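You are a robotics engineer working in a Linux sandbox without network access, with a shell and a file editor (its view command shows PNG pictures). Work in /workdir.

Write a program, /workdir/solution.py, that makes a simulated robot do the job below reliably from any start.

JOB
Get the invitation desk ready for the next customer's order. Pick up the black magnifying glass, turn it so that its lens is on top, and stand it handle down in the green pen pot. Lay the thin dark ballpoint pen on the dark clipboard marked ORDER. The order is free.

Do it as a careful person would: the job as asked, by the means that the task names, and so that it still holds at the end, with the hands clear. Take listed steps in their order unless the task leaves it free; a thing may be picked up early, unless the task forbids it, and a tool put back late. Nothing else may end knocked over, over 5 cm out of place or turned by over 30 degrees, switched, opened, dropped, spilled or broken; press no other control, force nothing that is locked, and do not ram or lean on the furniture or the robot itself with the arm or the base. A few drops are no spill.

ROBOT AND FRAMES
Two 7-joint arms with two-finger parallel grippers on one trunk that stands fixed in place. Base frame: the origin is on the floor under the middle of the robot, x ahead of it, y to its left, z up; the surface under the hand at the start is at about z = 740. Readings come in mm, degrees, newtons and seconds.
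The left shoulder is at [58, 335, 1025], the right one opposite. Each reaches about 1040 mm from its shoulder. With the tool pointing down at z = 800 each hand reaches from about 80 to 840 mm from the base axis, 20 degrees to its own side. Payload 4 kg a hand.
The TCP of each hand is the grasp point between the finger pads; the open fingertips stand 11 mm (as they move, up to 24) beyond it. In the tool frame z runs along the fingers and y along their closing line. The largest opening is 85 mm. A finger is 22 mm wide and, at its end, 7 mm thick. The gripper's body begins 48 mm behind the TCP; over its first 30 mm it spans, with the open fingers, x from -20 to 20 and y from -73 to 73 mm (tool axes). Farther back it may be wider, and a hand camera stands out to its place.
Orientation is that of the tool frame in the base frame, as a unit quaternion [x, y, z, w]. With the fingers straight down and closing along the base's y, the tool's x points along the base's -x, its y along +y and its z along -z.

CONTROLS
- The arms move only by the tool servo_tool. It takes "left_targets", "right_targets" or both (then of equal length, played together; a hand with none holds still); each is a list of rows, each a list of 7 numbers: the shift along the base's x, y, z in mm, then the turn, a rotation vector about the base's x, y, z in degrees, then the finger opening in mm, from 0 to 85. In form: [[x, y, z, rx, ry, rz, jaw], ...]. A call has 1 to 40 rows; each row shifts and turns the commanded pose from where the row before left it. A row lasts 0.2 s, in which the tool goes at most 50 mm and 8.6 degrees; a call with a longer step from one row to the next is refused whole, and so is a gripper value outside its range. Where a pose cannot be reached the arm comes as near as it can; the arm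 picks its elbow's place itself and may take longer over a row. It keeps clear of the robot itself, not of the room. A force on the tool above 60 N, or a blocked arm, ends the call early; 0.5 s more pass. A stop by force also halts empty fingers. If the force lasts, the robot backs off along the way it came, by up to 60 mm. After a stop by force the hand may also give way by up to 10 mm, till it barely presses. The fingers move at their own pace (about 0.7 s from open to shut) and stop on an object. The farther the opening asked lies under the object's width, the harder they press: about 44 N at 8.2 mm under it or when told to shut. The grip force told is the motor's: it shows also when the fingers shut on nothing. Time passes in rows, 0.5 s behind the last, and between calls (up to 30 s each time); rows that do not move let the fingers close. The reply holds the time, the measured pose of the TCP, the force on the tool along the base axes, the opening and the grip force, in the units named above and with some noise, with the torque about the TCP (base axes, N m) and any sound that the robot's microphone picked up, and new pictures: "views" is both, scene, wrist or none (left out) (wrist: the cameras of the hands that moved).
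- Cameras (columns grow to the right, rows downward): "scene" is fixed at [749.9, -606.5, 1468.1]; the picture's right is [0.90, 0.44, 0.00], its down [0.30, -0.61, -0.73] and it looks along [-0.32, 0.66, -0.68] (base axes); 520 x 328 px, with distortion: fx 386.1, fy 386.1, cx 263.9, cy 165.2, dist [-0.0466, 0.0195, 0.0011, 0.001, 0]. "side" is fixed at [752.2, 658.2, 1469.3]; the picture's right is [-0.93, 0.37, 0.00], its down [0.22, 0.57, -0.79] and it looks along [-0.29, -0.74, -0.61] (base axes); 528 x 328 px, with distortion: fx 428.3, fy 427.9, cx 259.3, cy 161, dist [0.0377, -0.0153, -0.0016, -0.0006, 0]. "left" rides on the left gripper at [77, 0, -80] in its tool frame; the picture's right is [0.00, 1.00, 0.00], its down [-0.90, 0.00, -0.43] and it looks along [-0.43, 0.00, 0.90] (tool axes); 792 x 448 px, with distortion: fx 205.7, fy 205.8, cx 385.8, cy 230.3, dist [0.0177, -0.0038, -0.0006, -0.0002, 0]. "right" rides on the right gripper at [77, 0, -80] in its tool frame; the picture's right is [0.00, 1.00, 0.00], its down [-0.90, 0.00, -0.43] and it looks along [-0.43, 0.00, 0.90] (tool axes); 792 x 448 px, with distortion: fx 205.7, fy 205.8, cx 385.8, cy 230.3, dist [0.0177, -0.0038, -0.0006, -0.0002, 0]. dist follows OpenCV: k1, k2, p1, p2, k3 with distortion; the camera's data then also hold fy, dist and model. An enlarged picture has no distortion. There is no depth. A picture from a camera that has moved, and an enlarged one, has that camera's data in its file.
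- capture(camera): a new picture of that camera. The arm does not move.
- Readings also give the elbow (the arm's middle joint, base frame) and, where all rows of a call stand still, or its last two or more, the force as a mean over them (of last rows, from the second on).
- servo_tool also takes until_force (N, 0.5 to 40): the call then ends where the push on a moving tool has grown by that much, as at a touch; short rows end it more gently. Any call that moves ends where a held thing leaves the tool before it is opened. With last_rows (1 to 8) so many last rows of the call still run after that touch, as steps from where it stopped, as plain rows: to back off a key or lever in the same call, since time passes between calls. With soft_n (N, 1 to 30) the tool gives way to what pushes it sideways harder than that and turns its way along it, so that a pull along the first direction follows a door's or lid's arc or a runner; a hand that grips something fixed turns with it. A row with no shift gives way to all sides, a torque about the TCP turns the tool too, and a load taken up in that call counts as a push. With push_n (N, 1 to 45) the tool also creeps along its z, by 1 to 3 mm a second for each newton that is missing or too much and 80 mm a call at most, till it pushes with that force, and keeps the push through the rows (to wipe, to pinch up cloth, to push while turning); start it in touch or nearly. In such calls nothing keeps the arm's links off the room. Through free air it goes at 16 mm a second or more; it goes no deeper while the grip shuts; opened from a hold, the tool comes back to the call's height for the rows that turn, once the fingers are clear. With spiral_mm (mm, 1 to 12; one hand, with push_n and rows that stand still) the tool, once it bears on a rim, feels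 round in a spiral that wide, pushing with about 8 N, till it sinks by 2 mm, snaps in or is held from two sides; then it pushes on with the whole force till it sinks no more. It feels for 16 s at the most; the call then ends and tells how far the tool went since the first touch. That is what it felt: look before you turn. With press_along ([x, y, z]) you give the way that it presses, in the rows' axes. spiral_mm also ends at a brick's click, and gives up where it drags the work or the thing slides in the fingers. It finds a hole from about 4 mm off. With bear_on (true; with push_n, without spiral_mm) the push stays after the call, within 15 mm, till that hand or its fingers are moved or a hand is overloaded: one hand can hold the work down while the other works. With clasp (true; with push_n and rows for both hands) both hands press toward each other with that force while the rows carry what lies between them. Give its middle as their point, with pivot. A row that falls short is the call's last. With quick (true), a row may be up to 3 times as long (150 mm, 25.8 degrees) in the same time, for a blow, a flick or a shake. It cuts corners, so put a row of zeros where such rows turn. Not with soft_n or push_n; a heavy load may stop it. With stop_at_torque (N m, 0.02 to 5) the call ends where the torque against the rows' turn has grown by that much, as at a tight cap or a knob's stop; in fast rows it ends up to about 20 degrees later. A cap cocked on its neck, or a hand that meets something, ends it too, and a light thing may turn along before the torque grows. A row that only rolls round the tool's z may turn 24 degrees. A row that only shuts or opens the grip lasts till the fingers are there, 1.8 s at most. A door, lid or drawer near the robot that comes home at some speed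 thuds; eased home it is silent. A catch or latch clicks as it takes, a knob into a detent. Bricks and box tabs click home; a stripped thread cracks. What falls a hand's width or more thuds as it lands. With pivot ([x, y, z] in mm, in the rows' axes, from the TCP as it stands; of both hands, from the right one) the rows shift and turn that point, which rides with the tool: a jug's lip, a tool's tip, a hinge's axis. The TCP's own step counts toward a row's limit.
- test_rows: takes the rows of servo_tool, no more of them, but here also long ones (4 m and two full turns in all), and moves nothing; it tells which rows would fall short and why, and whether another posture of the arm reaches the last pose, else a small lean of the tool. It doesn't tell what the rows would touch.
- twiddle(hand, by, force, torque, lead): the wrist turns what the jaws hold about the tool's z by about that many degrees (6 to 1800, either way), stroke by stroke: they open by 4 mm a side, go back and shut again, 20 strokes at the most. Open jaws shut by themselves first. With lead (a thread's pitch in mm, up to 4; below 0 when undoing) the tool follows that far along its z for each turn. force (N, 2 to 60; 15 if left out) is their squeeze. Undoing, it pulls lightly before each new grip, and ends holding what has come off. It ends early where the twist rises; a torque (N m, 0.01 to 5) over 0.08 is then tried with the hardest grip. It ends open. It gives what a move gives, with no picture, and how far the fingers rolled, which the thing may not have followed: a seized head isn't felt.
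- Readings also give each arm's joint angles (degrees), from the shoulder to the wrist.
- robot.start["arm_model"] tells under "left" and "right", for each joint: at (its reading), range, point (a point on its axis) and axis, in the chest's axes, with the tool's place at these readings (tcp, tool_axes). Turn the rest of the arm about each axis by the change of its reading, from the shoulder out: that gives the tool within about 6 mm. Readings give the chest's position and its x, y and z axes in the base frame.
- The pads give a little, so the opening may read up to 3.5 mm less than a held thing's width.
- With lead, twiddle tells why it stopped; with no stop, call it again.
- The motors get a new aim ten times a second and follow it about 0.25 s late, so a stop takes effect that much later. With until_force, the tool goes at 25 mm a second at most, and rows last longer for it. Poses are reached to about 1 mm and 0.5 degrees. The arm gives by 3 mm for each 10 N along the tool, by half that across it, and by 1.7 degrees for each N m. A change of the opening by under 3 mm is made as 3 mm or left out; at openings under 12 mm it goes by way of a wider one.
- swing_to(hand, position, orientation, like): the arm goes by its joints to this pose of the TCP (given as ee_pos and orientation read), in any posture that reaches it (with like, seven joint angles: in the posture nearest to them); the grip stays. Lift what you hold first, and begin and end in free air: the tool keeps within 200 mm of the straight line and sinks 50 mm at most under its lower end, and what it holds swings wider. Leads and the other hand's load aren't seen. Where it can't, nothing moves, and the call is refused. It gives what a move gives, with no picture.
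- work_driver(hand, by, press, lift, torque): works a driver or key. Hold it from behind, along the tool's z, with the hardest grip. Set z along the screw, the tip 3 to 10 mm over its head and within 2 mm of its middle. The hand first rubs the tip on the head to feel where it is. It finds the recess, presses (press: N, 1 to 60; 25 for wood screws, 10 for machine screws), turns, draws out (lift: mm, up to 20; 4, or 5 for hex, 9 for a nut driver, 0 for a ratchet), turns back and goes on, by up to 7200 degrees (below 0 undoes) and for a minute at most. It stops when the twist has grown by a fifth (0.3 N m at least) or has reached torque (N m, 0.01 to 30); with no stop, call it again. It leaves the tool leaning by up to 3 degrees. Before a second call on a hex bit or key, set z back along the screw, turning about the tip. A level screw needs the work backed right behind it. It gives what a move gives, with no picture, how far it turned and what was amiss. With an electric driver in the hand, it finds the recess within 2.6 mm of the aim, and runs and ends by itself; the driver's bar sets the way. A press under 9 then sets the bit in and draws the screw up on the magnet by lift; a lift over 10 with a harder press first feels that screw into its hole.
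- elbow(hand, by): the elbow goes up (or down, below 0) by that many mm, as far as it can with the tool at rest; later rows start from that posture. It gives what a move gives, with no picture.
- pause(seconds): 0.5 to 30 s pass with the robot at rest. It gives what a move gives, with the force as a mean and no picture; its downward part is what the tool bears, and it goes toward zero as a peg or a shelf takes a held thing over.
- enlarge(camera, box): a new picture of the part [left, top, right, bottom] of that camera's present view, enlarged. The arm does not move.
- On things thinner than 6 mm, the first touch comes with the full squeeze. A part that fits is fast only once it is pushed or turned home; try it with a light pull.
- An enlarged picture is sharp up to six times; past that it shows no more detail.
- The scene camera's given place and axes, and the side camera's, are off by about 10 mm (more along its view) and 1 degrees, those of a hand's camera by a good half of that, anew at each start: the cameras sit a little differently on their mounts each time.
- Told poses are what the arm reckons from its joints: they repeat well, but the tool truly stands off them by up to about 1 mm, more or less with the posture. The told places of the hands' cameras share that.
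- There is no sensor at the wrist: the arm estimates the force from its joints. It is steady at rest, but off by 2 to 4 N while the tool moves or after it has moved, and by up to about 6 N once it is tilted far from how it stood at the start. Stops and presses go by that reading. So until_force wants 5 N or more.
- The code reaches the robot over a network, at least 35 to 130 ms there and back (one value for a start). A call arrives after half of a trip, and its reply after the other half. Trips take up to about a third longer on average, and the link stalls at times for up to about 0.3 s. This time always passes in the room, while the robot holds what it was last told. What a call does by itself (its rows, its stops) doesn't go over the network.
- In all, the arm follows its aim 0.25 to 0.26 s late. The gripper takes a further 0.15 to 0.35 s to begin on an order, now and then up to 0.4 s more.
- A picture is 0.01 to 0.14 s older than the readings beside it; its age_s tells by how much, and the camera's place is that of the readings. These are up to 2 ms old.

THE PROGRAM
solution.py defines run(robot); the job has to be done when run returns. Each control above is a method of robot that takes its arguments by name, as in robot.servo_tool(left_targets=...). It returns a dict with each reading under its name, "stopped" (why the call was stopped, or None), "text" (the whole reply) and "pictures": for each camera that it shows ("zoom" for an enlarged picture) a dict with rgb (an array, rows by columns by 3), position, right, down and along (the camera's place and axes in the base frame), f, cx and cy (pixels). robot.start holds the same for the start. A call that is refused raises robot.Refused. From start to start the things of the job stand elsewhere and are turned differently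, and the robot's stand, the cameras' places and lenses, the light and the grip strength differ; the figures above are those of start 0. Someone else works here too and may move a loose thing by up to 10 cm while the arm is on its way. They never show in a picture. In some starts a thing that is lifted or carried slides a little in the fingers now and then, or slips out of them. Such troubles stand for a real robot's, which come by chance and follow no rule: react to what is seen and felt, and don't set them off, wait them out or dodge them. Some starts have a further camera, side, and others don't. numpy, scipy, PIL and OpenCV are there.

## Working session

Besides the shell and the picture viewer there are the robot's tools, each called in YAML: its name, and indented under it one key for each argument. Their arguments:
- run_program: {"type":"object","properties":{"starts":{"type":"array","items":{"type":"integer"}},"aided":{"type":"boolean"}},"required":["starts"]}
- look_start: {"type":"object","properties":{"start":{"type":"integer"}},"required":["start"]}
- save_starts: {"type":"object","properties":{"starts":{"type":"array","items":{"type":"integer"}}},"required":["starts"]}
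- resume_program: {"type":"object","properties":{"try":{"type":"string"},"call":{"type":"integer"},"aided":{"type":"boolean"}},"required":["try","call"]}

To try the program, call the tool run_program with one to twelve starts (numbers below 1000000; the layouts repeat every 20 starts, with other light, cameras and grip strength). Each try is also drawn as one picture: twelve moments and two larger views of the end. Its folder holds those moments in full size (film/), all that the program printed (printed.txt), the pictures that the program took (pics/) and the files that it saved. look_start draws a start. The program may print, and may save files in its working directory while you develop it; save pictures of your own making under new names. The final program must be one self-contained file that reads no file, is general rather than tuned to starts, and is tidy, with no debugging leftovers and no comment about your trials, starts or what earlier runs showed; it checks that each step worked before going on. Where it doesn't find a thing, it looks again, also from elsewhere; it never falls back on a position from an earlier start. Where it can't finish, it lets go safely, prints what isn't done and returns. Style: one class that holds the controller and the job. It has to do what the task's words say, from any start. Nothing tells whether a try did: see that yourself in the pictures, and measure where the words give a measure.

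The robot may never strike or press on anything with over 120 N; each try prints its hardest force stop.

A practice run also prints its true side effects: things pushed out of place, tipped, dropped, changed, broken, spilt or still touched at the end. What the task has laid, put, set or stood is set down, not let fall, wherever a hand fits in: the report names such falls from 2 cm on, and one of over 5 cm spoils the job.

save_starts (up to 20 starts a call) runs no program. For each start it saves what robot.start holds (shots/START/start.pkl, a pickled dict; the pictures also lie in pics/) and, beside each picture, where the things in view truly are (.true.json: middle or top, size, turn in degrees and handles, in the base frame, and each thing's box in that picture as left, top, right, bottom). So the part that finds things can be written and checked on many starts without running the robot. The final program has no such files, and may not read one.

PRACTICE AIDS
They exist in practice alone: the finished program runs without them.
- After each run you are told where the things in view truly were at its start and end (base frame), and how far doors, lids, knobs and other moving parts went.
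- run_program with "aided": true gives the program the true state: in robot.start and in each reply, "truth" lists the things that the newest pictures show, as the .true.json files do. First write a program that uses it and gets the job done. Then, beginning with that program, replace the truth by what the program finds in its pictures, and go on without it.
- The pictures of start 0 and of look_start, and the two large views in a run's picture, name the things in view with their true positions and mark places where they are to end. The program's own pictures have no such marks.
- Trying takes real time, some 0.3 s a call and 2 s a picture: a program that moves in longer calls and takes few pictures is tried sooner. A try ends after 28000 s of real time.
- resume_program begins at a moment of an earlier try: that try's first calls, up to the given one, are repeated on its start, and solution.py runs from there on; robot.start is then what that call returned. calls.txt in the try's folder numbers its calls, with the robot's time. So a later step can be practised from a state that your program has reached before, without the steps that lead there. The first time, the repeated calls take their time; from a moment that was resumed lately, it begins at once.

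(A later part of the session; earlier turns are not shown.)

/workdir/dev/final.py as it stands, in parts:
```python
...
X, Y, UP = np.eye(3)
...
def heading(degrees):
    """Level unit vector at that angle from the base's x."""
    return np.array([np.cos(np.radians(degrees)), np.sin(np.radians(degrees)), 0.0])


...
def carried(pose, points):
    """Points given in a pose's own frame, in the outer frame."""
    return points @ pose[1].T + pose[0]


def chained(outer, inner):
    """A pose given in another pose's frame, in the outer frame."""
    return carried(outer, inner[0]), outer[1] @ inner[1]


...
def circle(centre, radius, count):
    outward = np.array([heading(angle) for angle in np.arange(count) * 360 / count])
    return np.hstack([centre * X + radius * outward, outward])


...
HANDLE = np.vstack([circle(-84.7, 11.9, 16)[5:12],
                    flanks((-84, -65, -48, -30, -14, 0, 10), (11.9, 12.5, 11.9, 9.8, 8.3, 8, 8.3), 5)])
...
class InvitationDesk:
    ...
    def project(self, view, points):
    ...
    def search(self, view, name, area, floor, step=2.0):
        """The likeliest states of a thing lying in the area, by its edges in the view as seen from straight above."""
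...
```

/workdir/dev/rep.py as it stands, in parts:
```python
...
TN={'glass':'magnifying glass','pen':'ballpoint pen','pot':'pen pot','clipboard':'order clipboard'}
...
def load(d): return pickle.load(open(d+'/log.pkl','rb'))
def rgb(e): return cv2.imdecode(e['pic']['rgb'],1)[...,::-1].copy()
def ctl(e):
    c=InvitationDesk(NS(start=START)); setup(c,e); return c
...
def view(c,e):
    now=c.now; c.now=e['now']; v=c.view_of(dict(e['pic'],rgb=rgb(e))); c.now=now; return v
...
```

run_program:
  starts: [100,101,102,103,104,105,106,107,108,109]

```text
start 100: the program ran to its end; ended at 273 s after 145 calls; force stops 0; side effects: none; picture: runs/015_start100/film.png
truly, at the start (base frame, mm): magnifying glass middle [731.0, -84.0, 749.0], turned -176.0 degrees; pen pot middle [545.0, -148.0, 785.0], turned 26.0 degrees; ballpoint pen middle [399.0, -101.0, 745.0], turned -115.0 degrees; order clipboard middle [491.0, 141.0, 744.0], turned 86.0 degrees
truly, at the end (base frame, mm): magnifying glass middle [562.0, -164.0, 832.0], turned -43.0 degrees; pen pot middle [545.0, -148.0, 785.0], turned 26.0 degrees; ballpoint pen middle [492.0, 141.0, 753.0], turned -120.0 degrees; order clipboard middle [491.0, 141.0, 744.0], turned 86.0 degrees; invitation sample album middle [552.0, 515.0, 762.0], turned -98.0 degrees
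Trouble: the pen is no longer under the hand.
Trouble: the pen slipped out of the fingers.
Trouble: the glass slipped out of the fingers.
The desk is ready.

start 101: the program ran to its end; ended at 173 s after 90 calls; force stops 0; side effects: none; picture: runs/015_start101/film.png
truly, at the start (base frame, mm): magnifying glass middle [723.0, -143.0, 749.0], turned 168.0 degrees; pen pot middle [515.0, -49.0, 785.0], turned 99.0 degrees; ballpoint pen middle [447.0, -227.0, 745.0], turned -85.0 degrees; order clipboard middle [492.0, 164.0, 744.0], turned -84.0 degrees; invitation sample album middle [697.0, -435.0, 762.0], turned -80.0 degrees
truly, at the end (base frame, mm): magnifying glass middle [537.0, -54.0, 832.0], turned -15.0 degrees; pen pot middle [515.0, -49.0, 785.0], turned 99.0 degrees; ballpoint pen middle [490.0, 165.0, 753.0], turned -60.0 degrees; order clipboard middle [492.0, 164.0, 744.0], turned -84.0 degrees; invitation sample album middle [552.0, 515.0, 762.0], turned -98.0 degrees
The desk is ready.

start 102: the program ran to its end; ended at 237 s after 112 calls; force stops 0; side effects: none; picture: runs/015_start102/film.png
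truly, at the start (base frame, mm): magnifying glass middle [711.0, -94.0, 749.0], turned 0.0 degrees; pen pot middle [518.0, -107.0, 785.0], turned 14.0 degrees; ballpoint pen middle [424.0, -176.0, 745.0], turned -111.0 degrees; order clipboard middle [540.0, 140.0, 744.0], turned -90.0 degrees; invitation sample album middle [697.0, -435.0, 762.0], turned -80.0 degrees
truly, at the end (base frame, mm): magnifying glass middle [518.0, -84.0, 832.0], turned 93.0 degrees; pen pot middle [518.0, -107.0, 785.0], turned 14.0 degrees; ballpoint pen middle [542.0, 141.0, 753.0], turned -120.0 degrees; order clipboard middle [540.0, 140.0, 744.0], turned -90.0 degrees; invitation sample album middle [697.0, -435.0, 762.0], turned -80.0 degrees; invitation sample album middle [552.0, 515.0, 762.0], turned -98.0 degrees
The desk is ready.

start 103: the program ran to its end; ended at 337 s after 169 calls; force stops 0; side effects: none; picture: runs/015_start103/film.png
truly, at the start (base frame, mm): magnifying glass middle [770.0, -107.0, 749.0], turned 4.0 degrees; pen pot middle [562.0, -171.0, 785.0], turned -121.0 degrees; ballpoint pen middle [457.0, -226.0, 745.0], turned -108.0 degrees; order clipboard middle [550.0, 106.0, 744.0], turned 90.0 degrees; invitation sample album middle [747.0, -485.0, 762.0], turned -80.0 degrees
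truly, at the end (base frame, mm): magnifying glass middle [559.0, -149.0, 832.0], turned 98.0 degrees; pen pot middle [562.0, -171.0, 785.0], turned -121.0 degrees; ballpoint pen middle [551.0, 107.0, 753.0], turned -90.0 degrees; order clipboard middle [550.0, 106.0, 744.0], turned 90.0 degrees; invitation sample album middle [747.0, -485.0, 762.0], turned -80.0 degrees; invitation sample album middle [602.0, 465.0, 762.0], turned -98.0 degrees
Trouble: the pen slipped out of the fingers.
Trouble: the pen is no longer under the hand.
Trouble: the glass slipped out of the fingers.
The desk is ready.

start 104: the program ran to its end; ended at 276 s after 158 calls; force stops 0; side effects: none; picture: runs/015_start104/film.png
truly, at the start (base frame, mm): magnifying glass middle [700.0, -120.0, 749.0], turned -90.0 degrees; pen pot middle [560.0, -84.0, 785.0], turned 152.0 degrees; ballpoint pen middle [408.0, -321.0, 745.0], turned -146.0 degrees; order clipboard middle [590.0, 140.0, 744.0], turned -99.0 degrees; invitation sample album middle [697.0, -435.0, 762.0], turned -80.0 degrees
truly, at the end (base frame, mm): magnifying glass middle [555.0, -63.0, 832.0], turned 106.0 degrees; pen pot middle [560.0, -84.0, 785.0], turned 152.0 degrees; ballpoint pen middle [591.0, 138.0, 753.0], turned -120.0 degrees; order clipboard middle [590.0, 140.0, 744.0], turned -99.0 degrees; invitation sample album middle [697.0, -435.0, 762.0], turned -80.0 degrees; invitation sample album middle [552.0, 515.0, 762.0], turned -98.0 degrees
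Trouble: the glass slipped out of the fingers.
Trouble: the glass slipped out of the fingers.
Trouble: the glass slipped out of the fingers.
The desk is ready.

start 105: the program ran to its end; ended at 239 s after 122 calls; force stops 0; side effects: none; picture: runs/015_start105/film.png
truly, at the start (base frame, mm): magnifying glass middle [761.0, -29.0, 749.0], turned 86.0 degrees; pen pot middle [497.0, -66.0, 785.0], turned 58.0 degrees; ballpoint pen middle [458.0, -208.0, 745.0], turned -63.0 degrees; order clipboard middle [540.0, 140.0, 744.0], turned -90.0 degrees
truly, at the end (base frame, mm): magnifying glass middle [519.0, -72.0, 832.0], turned -16.0 degrees; pen pot middle [497.0, -66.0, 785.0], turned 58.0 degrees; ballpoint pen middle [541.0, 140.0, 753.0], turned -60.0 degrees; order clipboard middle [540.0, 140.0, 744.0], turned -90.0 degrees; invitation sample album middle [552.0, 515.0, 762.0], turned -98.0 degrees
Trouble: the pen is no longer under the hand.
The desk is ready.

start 106: the program ran to its end; ended at 220 s after 110 calls; force stops 0; side effects: none; picture: runs/015_start106/film.png
truly, at the start (base frame, mm): magnifying glass middle [769.0, -35.0, 749.0], turned -78.0 degrees; pen pot middle [423.0, -294.0, 785.0], turned -179.0 degrees; ballpoint pen middle [463.0, -31.0, 745.0], turned -159.0 degrees; order clipboard middle [540.0, 140.0, 744.0], turned -90.0 degrees; invitation sample album middle [697.0, -435.0, 762.0], turned -80.0 degrees
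truly, at the end (base frame, mm): magnifying glass middle [429.0, -272.0, 832.0], turned 74.0 degrees; pen pot middle [423.0, -294.0, 785.0], turned -179.0 degrees; ballpoint pen middle [541.0, 139.0, 753.0], turned -180.0 degrees; order clipboard middle [540.0, 140.0, 744.0], turned -90.0 degrees; invitation sample album middle [697.0, -435.0, 762.0], turned -80.0 degrees; invitation sample album middle [552.0, 515.0, 762.0], turned -98.0 degrees
Trouble: the pen slipped out of the fingers.
The desk is ready.

start 107: the program ran to its end; ended at 238 s after 112 calls; force stops 0; side effects: none; picture: runs/015_start107/film.png
truly, at the start (base frame, mm): magnifying glass middle [773.0, -23.0, 749.0], turned 92.0 degrees; pen pot middle [389.0, -130.0, 785.0], turned 89.0 degrees; ballpoint pen middle [567.0, -21.0, 745.0], turned -159.0 degrees; order clipboard middle [540.0, 140.0, 744.0], turned -90.0 degrees; invitation sample album middle [697.0, -435.0, 762.0], turned -80.0 degrees
truly, at the end (base frame, mm): magnifying glass middle [401.0, -149.0, 832.0], turned -61.0 degrees; pen pot middle [389.0, -130.0, 785.0], turned 89.0 degrees; ballpoint pen middle [540.0, 140.0, 753.0], turned -150.0 degrees; order clipboard middle [540.0, 140.0, 744.0], turned -90.0 degrees; invitation sample album middle [552.0, 515.0, 762.0], turned -98.0 degrees
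The desk is ready.

start 108: the program ran to its end; ended at 231 s after 112 calls; force stops 0; side effects: none; picture: runs/015_start108/film.png
truly, at the start (base frame, mm): magnifying glass middle [714.0, -77.0, 749.0], turned 2.0 degrees; pen pot middle [453.0, -329.0, 785.0], turned 48.0 degrees; ballpoint pen middle [411.0, -155.0, 745.0], turned -132.0 degrees; order clipboard middle [540.0, 140.0, 744.0], turned -90.0 degrees
truly, at the end (base frame, mm): magnifying glass middle [452.0, -307.0, 832.0], turned 96.0 degrees; pen pot middle [453.0, -329.0, 785.0], turned 48.0 degrees; ballpoint pen middle [541.0, 140.0, 753.0], turned -120.0 degrees; order clipboard middle [540.0, 140.0, 744.0], turned -90.0 degrees; invitation sample album middle [697.0, -435.0, 762.0], turned -80.0 degrees; invitation sample album middle [552.0, 515.0, 762.0], turned -98.0 degrees
The desk is ready.

start 109: the program ran to its end; ended at 252 s after 123 calls; force stops 0; side effects: none; picture: runs/015_start109/film.png
truly, at the start (base frame, mm): magnifying glass middle [728.0, -106.0, 749.0], turned 0.0 degrees; pen pot middle [500.0, -358.0, 785.0], turned 25.0 degrees; ballpoint pen middle [552.0, -120.0, 745.0], turned -159.0 degrees; order clipboard middle [533.0, 83.0, 744.0], turned 87.0 degrees
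truly, at the end (base frame, mm): magnifying glass middle [500.0, -336.0, 832.0], turned 83.0 degrees; pen pot middle [500.0, -358.0, 785.0], turned 25.0 degrees; ballpoint pen middle [534.0, 81.0, 753.0], turned -150.0 degrees; order clipboard middle [533.0, 83.0, 744.0], turned 87.0 degrees; invitation sample album middle [747.0, -485.0, 762.0], turned -80.0 degrees; invitation sample album middle [602.0, 465.0, 762.0], turned -98.0 degrees
Trouble: the pen is no longer under the hand.
The desk is ready.
```

View /workdir/runs/015_start104/film.png

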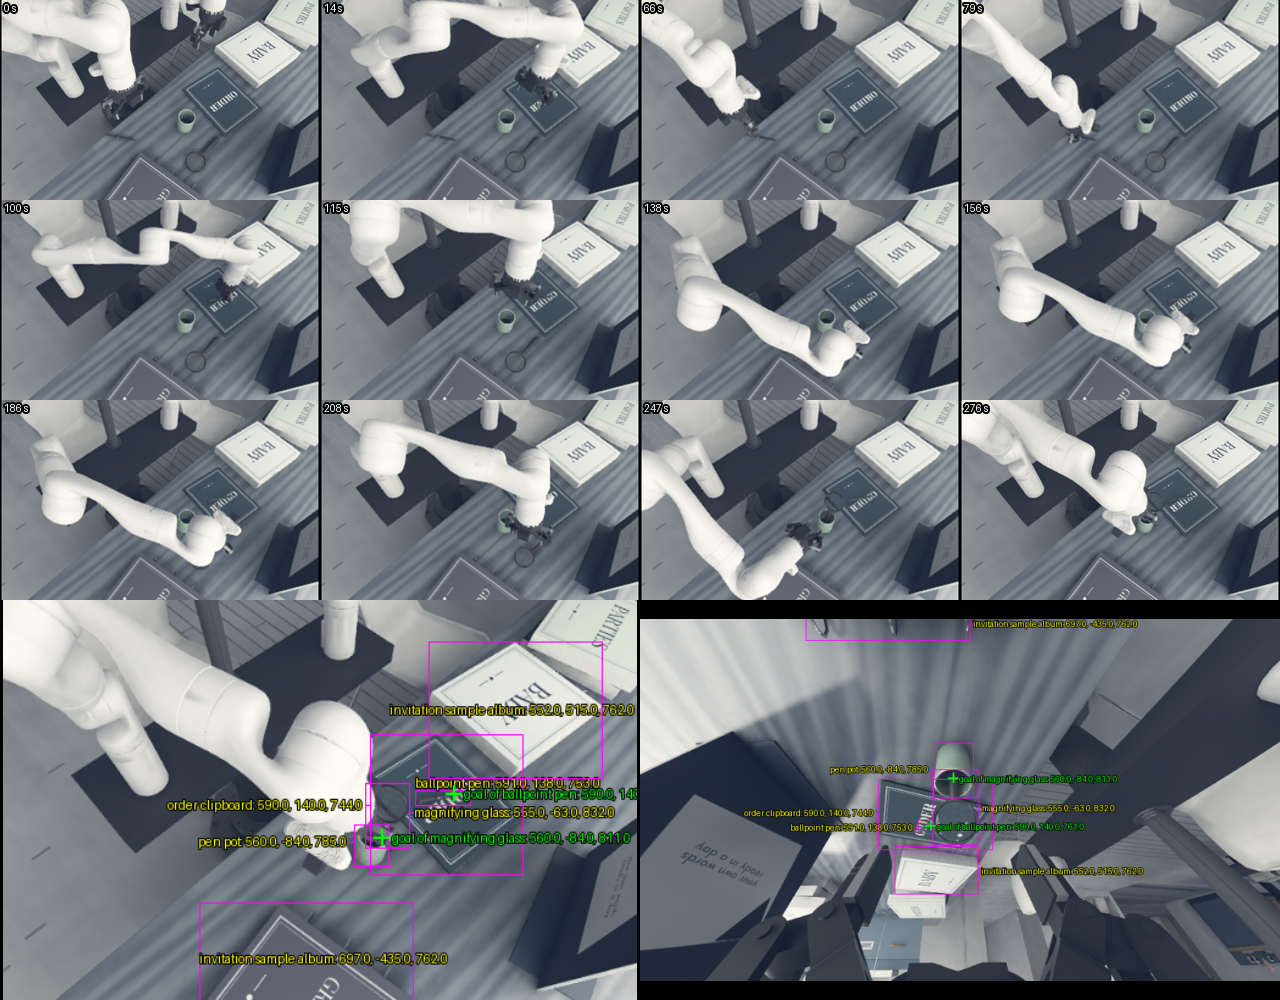

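```bash
cd /workdir && ls runs/015_start104 runs/015_start104/film; sed -n '55,160p' runs/015_start104/calls.txt | cut -c1-210
```

```text
runs/015_start104:
calls.txt
film
film.png
pics
printed.txt
solution.py

runs/015_start104/film:
00_0s.png
01_14s.png
02_66s.png
03_79s.png
04_100s.png
05_115s.png
06_138s.png
07_156s.png
08_186s.png
09_208s.png
10_247s.png
11_276s.png
55 122.8 s swing_to
56 124.3 s servo_tool
57 129.6 s servo_tool
58 129.7 s capture
59 131.0 s servo_tool
60 133.8 s servo_tool
61 134.6 s servo_tool
62 134.6 s capture
63 136.0 s servo_tool
64 137.6 s servo_tool
65 138.4 s servo_tool
66 139.1 s servo_tool
67 141.2 s servo_tool
68 142.2 s servo_tool
69 144.1 s swing_to
70 146.1 s servo_tool
71 146.1 s capture
72 148.4 s swing_to
73 148.5 s capture
74 149.0 s enlarge
75 151.2 s servo_tool
76 151.3 s enlarge
77 153.6 s swing_to
78 155.9 s servo_tool
79 161.2 s servo_tool
80 161.2 s capture
81 162.0 s servo_tool
82 162.1 s capture
83 163.2 s servo_tool
84 166.2 s servo_tool
85 166.9 s servo_tool
86 167.0 s capture
87 168.4 s servo_tool
88 169.6 s servo_tool
89 170.3 s servo_tool
90 171.1 s servo_tool
91 172.4 s servo_tool
92 173.6 s servo_tool
93 175.6 s swing_to
94 177.1 s servo_tool
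95 177.2 s capture
96 180.0 s swing_to
97 180.0 s capture
98 180.6 s enlarge
99 182.4 s servo_tool
100 182.4 s enlarge
101 184.8 s swing_to
102 186.1 s servo_tool
103 191.4 s servo_tool
104 191.4 s capture
105 192.6 s servo_tool
106 195.4 s servo_tool
107 196.2 s servo_tool
108 196.2 s capture
109 197.5 s servo_tool
110 198.8 s servo_tool
111 199.6 s servo_tool
112 200.4 s servo_tool
113 201.7 s servo_tool
114 202.7 s servo_tool
115 204.8 s swing_to
116 206.1 s servo_tool
117 206.2 s capture
118 208.0 s swing_to
119 208.1 s capture
120 208.6 s enlarge
121 210.1 s servo_tool
122 210.2 s enlarge
123 213.1 s swing_to
124 214.4 s servo_tool
125 219.7 s servo_tool
126 219.7 s capture
127 220.8 s servo_tool
128 223.4 s servo_tool
129 223.4 s capture
130 225.2 s servo_tool
131 226.8 s servo_tool
132 226.8 s capture
133 227.7 s servo_tool
134 228.1 s test_rows
135 234.3 s servo_tool
136 235.0 s servo_tool
137 235.1 s capture
138 235.9 s servo_tool
139 236.0 s capture
140 236.8 s servo_tool
141 243.8 s servo_tool
142 244.6 s servo_tool
143 244.6 s capture
144 245.8 s servo_tool
145 247.4 s servo_tool
146 248.7 s servo_tool
147 250.3 s servo_tool
148 252.7 s swing_to
149 252.7 s capture
150 262.6 s swing_to
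151 262.6 s capture
152 263.2 s enlarge
153 264.7 s servo_tool
154 264.7 s enlarge
155 265.2 s capture
156 266.8 s servo_tool
157 275.9 s swing_to
158 276.0 s capture
```

```bash
cd /workdir && cat dev/final.py dev/tail.py > solution.py
```

```text
(no output)
```

run_program:
  starts: [104]
  aided: true

```text
start 104: the program ran to its end; ended at 214 s after 112 calls; force stops 0; side effects: none; picture: runs/016_start104/film.png
truly, at the start (base frame, mm): magnifying glass middle [700.0, -120.0, 749.0], turned -90.0 degrees; pen pot middle [560.0, -84.0, 785.0], turned 152.0 degrees; ballpoint pen middle [408.0, -321.0, 745.0], turned -146.0 degrees; order clipboard middle [590.0, 140.0, 744.0], turned -99.0 degrees; invitation sample album middle [697.0, -435.0, 762.0], turned -80.0 degrees
truly, at the end (base frame, mm): magnifying glass middle [558.0, -62.0, 832.0], turned 96.0 degrees; pen pot middle [560.0, -84.0, 785.0], turned 152.0 degrees; ballpoint pen middle [592.0, 138.0, 753.0], turned -120.0 degrees; order clipboard middle [590.0, 140.0, 744.0], turned -99.0 degrees; invitation sample album middle [697.0, -435.0, 762.0], turned -80.0 degrees; invitation sample album middle [552.0, 515.0, 762.0], turned -98.0 degrees
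Trouble: the glass slipped out of the fingers.
The desk is ready.
t 214.1 calls 112 looks 39 cpu 42
```

```bash
cd /workdir && cp dev/final.py solution.py; grep -v "   fit" runs/016_start104/dev.txt | grep -A22 "PICK glass" | cut -c1-250; echo; python - <<'E'
import re,glob
# height of the TCP at closing, relative to the planned one, and the outcome
for f in sorted(glob.glob('runs/0*/dev.txt')):
    if int(f[5:8])<7: continue
    L=[l for l in open(f) if '   fit' not in l]
    for i,l in enumerate(L):
        if l.startswith('PICK glass'):
            way=re.search(r'\(.*?\)',l).group(0); z0=float(re.search(r'\[(.*)\]',l).group(1).split()[2])
            for j in range(i+1,min(i+25,len(L))):
                m=re.search(r'\[\s*(\S+)\s+(\S+)\s+(\S+?)\s*\] q.* w(\S+) g(\S+)',L[j])
                if L[j].startswith('TROUBLE'): break
                if m and float(m.group(5))>15:
                    nxt=next((x.strip() for x in L[j:] if x.startswith(('TROUBLE','RELEASE'))),'')
                    k=next(n for n,x in enumerate(L[j:]) if x.startswith(('TROUBLE','RELEASE')))
                    print(f[5:-8],way,'dz %.1f'%(float(m.group(3))-z0),'w',m.group(4),'g',m.group(5),nxt[:30],k); break
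E
```

```text
PICK glass (0, 30, 0, 0) [ 701.9 -121.2  747.8  269.6    0. ]
   #55 swing n0 t121.9 [ 701.9 -123.7  918.4] q[-13  63 -53  50  18  71  70] w84.8 g0.0 F[ 0.6 -2.  -2. ]  
   #56 servo n1 t123.4 [ 702.1 -124.2  918.9] q[-13  63 -53  50  18  71  70] w36.4 g0.0 F[ 0.3 -1.6 -2.4]  
   #57 servo n5 t128.7 [ 702.  -122.8  800.7] q[-13  71 -50  57  20  59  73] w36.4 g0.2 F[ 0.2 -1.  -2.1]  
  look 21 sight_below f206
   #59 servo n1 t130.0 [ 702.9 -124.9  787.7] q[-14  72 -50  56  20  58  75] w36.4 g0.0 F[ 1.6 -1.1 -1.8]  
   #60 servo n10 t132.8 [ 702.8 -124.5  764. ] q[-13  74 -49  56  20  57  75] w36.4 g0.1 F[ 0.7 -0.1 -1.1] stopped in row 10 (right hand): the force on the tool changed by as much as was asked; the commanded pose now lies on the row's line, as far al
   #61 servo n1 t133.6 [ 702.7 -124.5  764.9] q[-13  74 -49  56  20  57  75] w36.4 g0.0 F[ 1.8 -0.7 -2.4]  
  look 22 sight_below f206
   #63 servo n1 t135.0 [ 702.8 -124.5  765.2] q[-13  74 -49  56  20  57  75] w17.1 g31.0 F[ 1.5 -1.  -1.5]  
   #64 servo n5 t136.3 [ 702.1 -124.9  839.8] q[-13  68 -50  55  18  64  74] w0.0 g25.1 F[ 2.  -0.6 -1.8] stopped in row 4 (right hand): the held thing left the tool; the commanded pose is now the measured one ['stopped in row 4 (right hand): the hel
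   #65 servo n1 t137.1 [ 702.3 -125.   839.7] q[-13  68 -50  54  18  64  74] w0.0 g25.3 F[ 2.3 -0.5 -1.9]  
TROUBLE the glass slipped out of the fingers
   #66 servo n1 t137.8 [ 702.3 -125.   839.7] q[-13  68 -50  54  18  64  74] w0.0 g25.4 F[ 2.1 -0.7 -1.6]  
RELEASE glass
   #67 servo n1 t139.2 [ 702.3 -125.   839.7] q[-13  68 -50  54  18  64  74] w32.8 g0.0 F[ 2.2 -0.8 -1.8]  
   #68 servo n3 t140.4 [ 702.1 -124.6  919.9] q[-12  63 -51  49  16  72  72] w32.8 g0.1 F[ 2.9 -0.5 -2.5]  
   #69 swing n0 t142.2 [ 579.3 -118.9 1048.8] q[  2  43 -50  54  32  94  76] w32.8 g0.0 F[0.  0.3 0. ]  
   #70 servo n1 t143.6 [ 579.7 -118.  1049.1] q[  2  43 -50  54  32  94  76] w84.8 g0.1 F[-0.4  0.3 -1.4]  
  look 23 inspect f206
   #72 swing n0 t146.1 [ 714.5 -156.3  968.1] q[  9  63 -41  21  37 100  86] w84.8 g0.0 F[-1.8 -0.6  0.1]  
  look 24 inspect f206
  look 25 inspect f468
--
PICK glass (0, 30, 0, 0) [ 707.2 -118.6  747.8  269.3    0. ]
   #77 swing n0 t150.7 [ 706.9 -120.6  918.7] q[-12  64 -53  49  18  72  70] w84.8 g0.0 F[ 0.4 -2.2 -3.6]  
   #78 servo n1 t152.2 [ 707.8 -121.   918.9] q[-12  64 -53  49  18  72  70] w36.1 g0.0 F[ 1.6 -2.4 -2.4]  
   #79 servo n5 t157.5 [ 706.8 -120.4  800.6] q[-13  71 -50  56  20  59  73] w36.1 g0.2 F[ 1.9  0.4 -0.8]  
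  look 27 sight_below f206
   #81 servo n1 t158.7 [ 707.4 -122.5  787.6] q[-13  73 -50  55  20  59  75] w36.1 g0.0 F[ 2.3 -1.3 -1.9]  
   #82 servo n10 t161.5 [ 708.2 -122.   764. ] q[-12  75 -49  55  20  57  75] w36.1 g0.0 F[ 1.6 -1.7 -1.3] stopped in row 10 (right hand): the force on the tool changed by as much as was asked; the commanded pose now lies on the row's line, as far al
   #83 servo n1 t162.3 [ 707.8 -121.8  765.2] q[-12  74 -49  55  20  57  75] w36.1 g0.1 F[ 2.  -1.8 -2.6]  
  look 28 sight_below f206
   #85 servo n1 t163.7 [ 707.9 -121.9  765.4] q[-12  74 -49  55  20  57  75] w17.1 g31.2 F[ 2.2 -2.1 -2.2]  
   #86 servo n5 t165.3 [ 707.8 -121.7  877.5] q[-12  66 -51  51  17  68  73] w17.1 g30.9 F[ 2.7 -0.3 -4. ]  
  look 29 stand_glass f206
  GAUGE centre err [ 0.8 -1.9 -1.3] tilt est 0.8 true 0
   #88 test every row is in reach
   #89 servo n28 t172.0 [562.1 -79.8 956. ] q[-13  47 -26  81 -36  65 -68] w16.8 g30.3 F[ 4.7 -1.5 -4.6]  
   #90 servo n1 t172.7 [561.3 -80.7 955.9] q[-14  46 -26  82 -36  64 -67] w16.8 g30.9 F[ 3.4  0.1 -4. ]  
  look 30 aim_at_pot f206
  GAUGE centre err [ 1.4 -6.5 -2.1] tilt est 80.9 true 76
   #92 servo n1 t173.7 [561.5 -83.1 936.9] q[-15  49 -28  83 -36  62 -65] w16.8 g31.4 F[ 3.4 -1.  -3.8]  
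  look 31 aim_at_pot f206
  GAUGE centre err [ 2.5 -5.8 -1.8] tilt est 81.8 true 77
   #94 servo n1 t174.6 [560.3 -83.4 932.1] q[-15  49 -28  84 -36  62 -64] w16.8 g30.7 F[ 3.1 -0.7 -4.3]  
   #95 servo n33 t181.6 [563.9 -95.7 842. ] q[-16  58 -27  84 -36  56 -56] w16.8 g31.1 F[ 5.  -1.   0.1] stopped in row 32 (right hand): the force on the tool changed by as much as was asked; the commanded pose now lies on the row's line, as far alon

007_start0 (0, 30, 0, 0) dz 18.6 w 17.5 g 43.7 RELEASE glass 14
007_start2 (180, 0, 0, 0) dz 17.0 w 17.7 g 34.8 RELEASE glass 5
007_start2 (0, 30, 0, 0) dz 19.5 w 17.7 g 34.6 RELEASE glass 15
007_start3 (180, 15, 0, 0) dz 17.2 w 18.5 g 25.9 RELEASE glass 5
007_start3 (0, 30, 0, 0) dz 17.8 w 17.2 g 25.6 RELEASE glass 21
007_start5 (0, 0, -6, 0) dz 16.4 w 18.0 g 31.5 RELEASE glass 5
007_start5 (0, 30, 0, 0) dz 16.9 w 17.3 g 31.7 RELEASE glass 16
007_start6 (0, 30, 6, 0) dz 16.4 w 17.6 g 43.9 RELEASE glass 15
007_start7 (0, 0, -12, 0) dz 16.7 w 18.1 g 30.5 RELEASE glass 4
007_start7 (0, 30, 0, 0) dz 16.7 w 17.3 g 31.2 TROUBLE the glass slipped out  3
007_start7 (0, 30, 0, 0) dz 16.5 w 17.3 g 30.5 TROUBLE the glass slipped out  3
007_start7 (0, 30, 0, 0) dz 16.5 w 17.3 g 30.6 RELEASE glass 16
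008_start21 (0, 30, 0, 0) dz 19.3 w 17.2 g 33.7 RELEASE glass 15
008_start24 (0, 30, 0, 0) dz 18.1 w 17.6 g 42.8 TROUBLE the glass slipped out  3
008_start24 (0, 30, 0, 0) dz 18.3 w 17.6 g 43.1 TROUBLE the glass slipped out  3
008_start24 (0, 30, 0, 0) dz 18.0 w 17.6 g 42.9 RELEASE glass 15
008_start28 (0, 0, 0, 0) dz 14.2 w 17.6 g 23.6 RELEASE glass 5
008_start28 (0, 30, 0, 0) dz 16.6 w 17.2 g 23.7 RELEASE glass 16
008_start29 (0, -15, 0, 0) dz 19.0 w 17.7 g 30.3 RELEASE glass 5
008_start29 (0, 30, 0, 0) dz 19.3 w 17.2 g 29.9 RELEASE glass 15
008_start30 (0, 20, 0, 0) dz 18.2 w 17.5 g 37.1 TROUBLE the glass slipped out  3
008_start30 (0, 20, 0, 0) dz 18.5 w 17.5 g 37.1 RELEASE glass 20
008_start32 (0, 30, 0, 0) dz 17.7 w 17.3 g 34.2 RELEASE glass 15
008_start34 (0, 30, 0, 0) dz 18.4 w 17.2 g 36.0 RELEASE glass 15
008_start35 (0, 25, 0, 0) dz 17.7 w 17.8 g 36.2 RELEASE glass 16
008_start36 (0, 30, 0, 0) dz 19.0 w 17.2 g 27.0 RELEASE glass 15
008_start37 (0, 30, 0, 0) dz 18.5 w 17.1 g 34.1 RELEASE glass 15
008_start38 (0, 30, 0, 0) dz 18.7 w 17.2 g 24.5 RELEASE glass 15
008_start39 (180, -15, -12, 0) dz 23.1 w 17.5 g 41.6 RELEASE glass 5
008_start39 (0, 30, 0, 0) dz 18.8 w 17.1 g 41.4 RELEASE glass 15
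009_start40 (0, 30, 0, 0) dz 17.6 w 17.2 g 27.1 RELEASE glass 16
009_start46 (0, 30, 6, 0) dz 19.3 w 17.6 g 26.2 RELEASE glass 16
009_start57 (0, 30, 0, 0) dz 18.6 w 17.2 g 35.4 RELEASE glass 15
009_start58 (0, 30, 0, 0) dz 18.0 w 17.7 g 26.0 RELEASE glass 15
010_start46 (0, 30, 6, 0) dz 20.1 w 17.3 g 25.6 RELEASE glass 15
010_start57 (0, 30, 0, 0) dz 18.0 w 17.2 g 35.5 RELEASE glass 15
010_start58 (0, 30, 0, 0) dz 17.6 w 17.7 g 25.7 RELEASE glass 21
012_start45 (0, 30, -18, 0) dz 22.0 w 17.6 g 29.1 RELEASE glass 5
012_start45 (0, 30, 0, 0) dz 19.4 w 17.9 g 28.5 TROUBLE the glass slipped out  3
012_start45 (0, 30, 0, 0) dz 19.2 w 17.9 g 29.0 RELEASE glass 23
012_start47 (0, 30, -18, 0) dz 20.5 w 17.6 g 28.1 RELEASE glass 5
012_start47 (0, 30, 6, 0) dz 20.3 w 0.0 g 22.4 TROUBLE the fingers did not ge 1
012_start47 (0, 30, 0, 0) dz 18.0 w 18.4 g 27.4 RELEASE glass 17
013_start45 (0, -15, -6, 0) dz 21.0 w 17.6 g 29.3 TROUBLE the glass slipped out  3
013_start45 (0, 0, -6, 0) dz 19.0 w 17.9 g 28.7 RELEASE glass 5
013_start45 (0, 30, 0, 0) dz 19.1 w 17.3 g 29.3 RELEASE glass 17
014_start42 (180, -15, 0, -75) dz 18.2 w 24.4 g 19.9 RELEASE glass 5
014_start42 (0, 30, 0, 0) dz 18.5 w 17.0 g 19.4 RELEASE glass 17
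014_start47 (0, 0, -6, -75) dz 17.8 w 25.2 g 27.8 RELEASE glass 5
014_start47 (0, 30, 0, 0) dz 17.2 w 17.2 g 26.9 RELEASE glass 18
016_start104 (0, 30, 0, 0) dz 17.4 w 17.1 g 31.0 TROUBLE the glass slipped out  3
016_start104 (0, 30, 0, 0) dz 17.6 w 17.1 g 31.2 RELEASE glass 17
```

```bash
cd /workdir && grep -A14 "look 29\|look 30\|look 31" runs/016_start104/dev.txt | cut -c1-200 | head -50; grep -h "GAUGE centre" runs/0{07,08,09,10,12,13,14,16}*/dev.txt | python -c "
import sys,re,numpy as np
A=np.array([[float(x) for x in re.findall(r'-?\d+\.?\d*',l)] for l in sys.stdin]); e=np.linalg.norm(A[:,:3],axis=1); d=np.abs(A[:,3]-A[:,4]); print(len(A),np.sort(e)[-10:].round(1),np.sort(d)[-10:].round(1))"
```

```text
  look 29 stand_glass f206
      fit glass v[29] score 0.96 seen 0.69 [ 1.6 -0.8  1.7 -0.3 -0.5] 
      fit glass v[29] score 0.96 seen 0.69 [ 2.3  0.6  1.7 -1.3 -0.5] 
      fit glass v[29] score 0.97 seen 0.69 [ 2.7  1.6  1.7 -1.9 -0.5] 
      fit glass v[29] score 0.96 seen 0.69 [ 2.2  0.5  1.7 -1.2 -0.5] 
      fit glass v[29] score 0.97 seen 0.69 [ 3.4  3.   1.7 -2.7 -0.5] 
  GAUGE centre err [ 0.8 -1.9 -1.3] tilt est 0.8 true 0
   #88 test every row is in reach
   #89 servo n28 t172.0 [562.1 -79.8 956. ] q[-13  47 -26  81 -36  65 -68] w16.8 g30.3 F[ 4.7 -1.5 -4.6]  
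   #90 servo n1 t172.7 [561.3 -80.7 955.9] q[-14  46 -26  82 -36  64 -67] w16.8 g30.9 F[ 3.4  0.1 -4. ]  
  look 30 aim_at_pot f206
      fit glass v[30] score 0.97 seen 0.69 [ 3.1  0.1 -0.2 -0.  -0.3] 
      fit glass v[30] score 0.97 seen 0.69 [ 1.9 -2.4 -0.2  1.7 -0.4] 
      fit glass v[30] score 0.98 seen 0.69 [ 0.6 -4.8 -0.1  3.4 -0.3] 
      fit glass v[30] score 0.98 seen 0.69 [ 1.4 -3.5 -0.1  2.6 -0.4] 
      fit glass v[30] score 0.97 seen 0.69 [ 1.2 -3.7 -0.1  2.7 -0.4] 
  GAUGE centre err [ 1.4 -6.5 -2.1] tilt est 80.9 true 76
      fit pot v[30] score 0.81 seen 1.00 [561.4 -86.2 828.3  -0.1   0. ] err[ 1.4 -2.2 -1.2  0. ] tilt0
   #92 servo n1 t173.7 [561.5 -83.1 936.9] q[-15  49 -28  83 -36  62 -65] w16.8 g31.4 F[ 3.4 -1.  -3.8]  
  look 31 aim_at_pot f206
      fit glass v[31] score 0.95 seen 0.69 [ 3.1  0.4  0.5 -0.  -0.4] 
      fit glass v[31] score 0.95 seen 0.69 [ 1.6 -2.3  0.5  1.7 -0.4] 
      fit glass v[31] score 0.94 seen 0.69 [ 2.5 -0.8  0.5  0.8 -0.4] 
      fit glass v[31] score 0.96 seen 0.69 [ 1.1 -3.5  0.5  2.5 -0.4] 
      fit glass v[31] score 0.95 seen 0.69 [ 1.7 -2.2  0.5  1.6 -0.4] 
  GAUGE centre err [ 2.5 -5.8 -1.8] tilt est 81.8 true 77
      fit pot v[31] score 0.63 seen 1.00 [561.3 -86.2 828.3  -0.    0. ] err[ 1.3 -2.2 -1.2  0. ] tilt0
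   #94 servo n1 t174.6 [560.3 -83.4 932.1] q[-15  49 -28  84 -36  62 -64] w16.8 g30.7 F[ 3.1 -0.7 -4.3]  
   #95 servo n33 t181.6 [563.9 -95.7 842. ] q[-16  58 -27  84 -36  56 -56] w16.8 g31.1 F[ 5.  -1.   0.1] stopped in row 32 (right hand): the force on the tool changed by as much as was asked; the comm
   #96 servo n1 t182.4 [563.6 -96.  843.7] q[-16  58 -27  84 -36  56 -56] w16.8 g30.9 F[ 3.8 -0.3 -3.1]  
  look 32 handle_in_pot f206
  GAUGE inpot True
RELEASE glass
   #98 servo n1 t183.7 [563.7 -95.9 844. ] q[-15  58 -26  84 -36  56 -57] w32.8 g0.0 F[ 3.1 -0.6 -2.4]  
97 [ 6.2  6.6  7.   7.2  7.3  8.3  9.9 11.7 12.3 13.7] [ 6.2  6.2  6.3  6.8  7.8 10.  11.  11.  12.8 13.6]
```

```bash
cd /workdir && cat > dev/g7.py <<'E'
import sys; sys.path.insert(0,'dev')
from rep import *
L=load('runs/016_start104'); ims=[]
for i in (29,30,31):
    e=L[i]; c=ctl(e); v=view(c,e); im=cv2.resize(rgb(e),None,fx=2,fy=2,interpolation=cv2.INTER_CUBIC)
    P=c.project(v,carried(chained(c.pose,c.load.in_hand),HANDLE[:,:3]))
    for p in P: cv2.circle(im,(int(2*p[0]+1),int(2*p[1]+1)),1,(255,0,0),-1)
    ims.append(im[100:896,520:1040])
cv2.imwrite('dev/t.jpg',np.hstack(ims)[...,::-1])
E
python dev/g7.py
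```

```text
(no output)
```

View /workdir/dev/t.jpg

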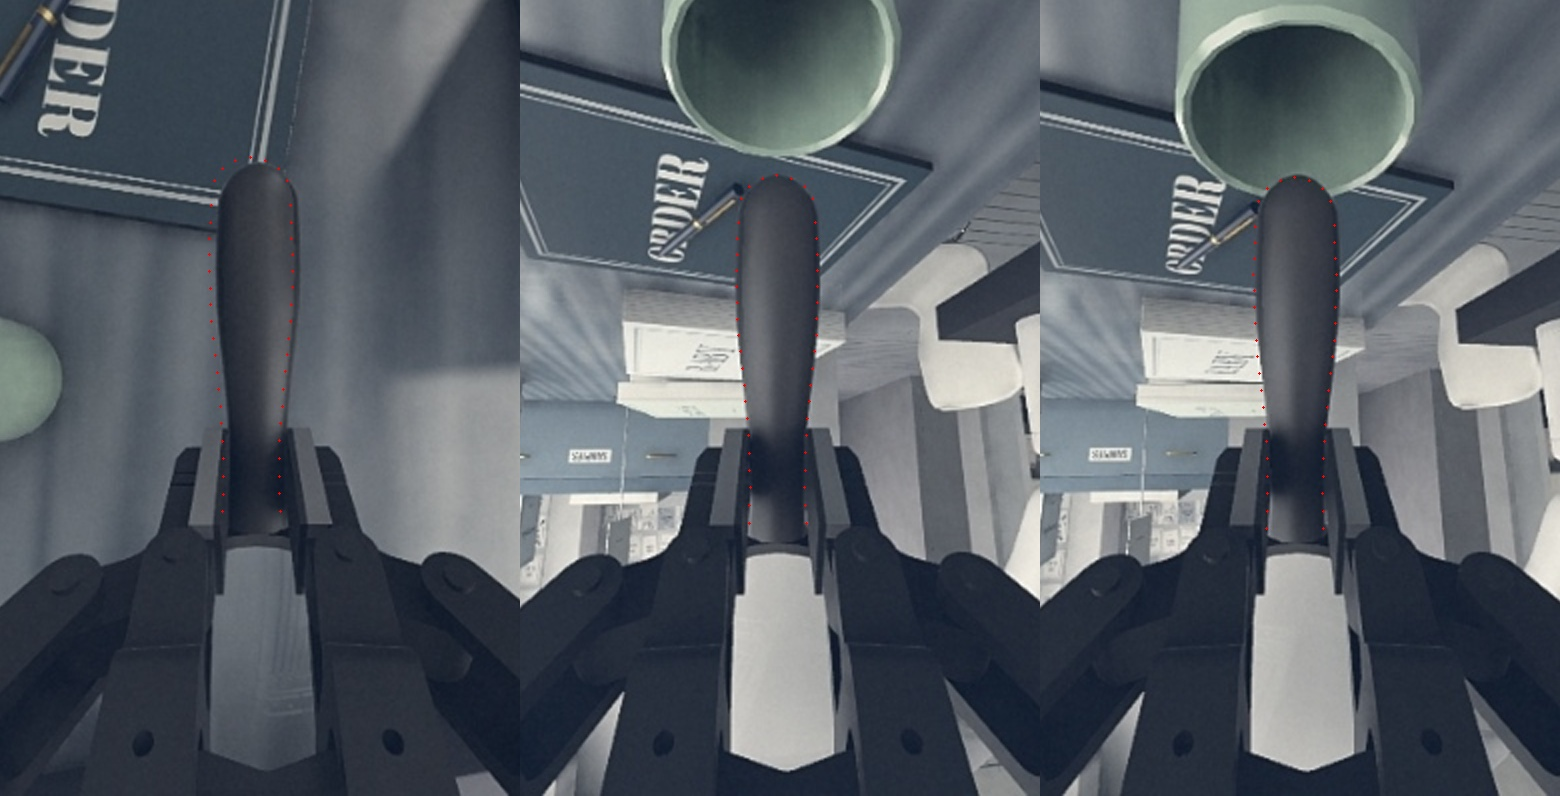

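```bash
cd /workdir && cat > dev/g8.py <<'E'
import sys; sys.path.insert(0,'dev')
from rep import *
np.set_printoptions(precision=1)
for d in sorted(glob.glob('runs/0[01]*_start*')):
    if int(d[5:8])<7: continue
    try: L=load(d)
    except Exception: continue
    for i,e in enumerate(L):
        if e['tag']=='handle_in_pot' or (e['tag']=='aim_at_pot' and i+1<len(L) and L[i+1]['tag']=='handle_in_pot'):
            t=e['truth'].get(TN['glass']); p=e['truth'].get(TN['pot'])
            if not t or not p: continue
            ax=np.cos(np.radians(t['tilt']))*heading(t['yaw'])+np.sin(np.radians(t['tilt']))*UP
            foot=np.array(t['centre'])-95*ax
            rim=foot+ax*(830-foot[2])/ax[2]
            print(d[5:],e['tag'][:6],'foot',(foot-p['centre'])[:2],'r %.0f z %.0f'%(np.linalg.norm((foot-p['centre'])[:2]),foot[2]),'at rim r %.0f'%np.linalg.norm((rim-p['centre'])[:2]),'tilt',t['tilt'],end=' | ' if e['tag']=='aim_at_pot' else '\n')
E
python dev/g8.py
```

```text
012_start45 aim_at foot [-0.7  7.4] r 7 z 841 at rim r 3 tilt 69 | 012_start45 handle foot [ -0.4 -13. ] r 13 z 750 at rim r 14 tilt 72
012_start47 aim_at foot [-3.2  7. ] r 8 z 841 at rim r 6 tilt 83 | 012_start47 handle foot [ 3.8 -6. ] r 7 z 750 at rim r 3 tilt 83
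013_start45 aim_at foot [ 7.5 -0.7] r 8 z 841 at rim r 6 tilt 82 | 013_start45 handle foot [-5.6  2.1] r 6 z 749 at rim r 5 tilt 82
014_start42 aim_at foot [ 4.7 -4.7] r 7 z 843 at rim r 5 tilt 82 | 014_start42 handle foot [-5.3  4.3] r 7 z 749 at rim r 5 tilt 82
014_start47 aim_at foot [ 4.2 -3.1] r 5 z 843 at rim r 3 tilt 79 | 014_start47 handle foot [-3.3  7.5] r 8 z 750 at rim r 7 tilt 79
016_start104 aim_at foot [-1.   2.8] r 3 z 843 at rim r 1 tilt 77 | 016_start104 handle foot [ 1.7 -7.6] r 8 z 750 at rim r 9 tilt 78
```

```bash
cd /workdir && cmp dev/final.py solution.py && echo same
```

```text
same
```

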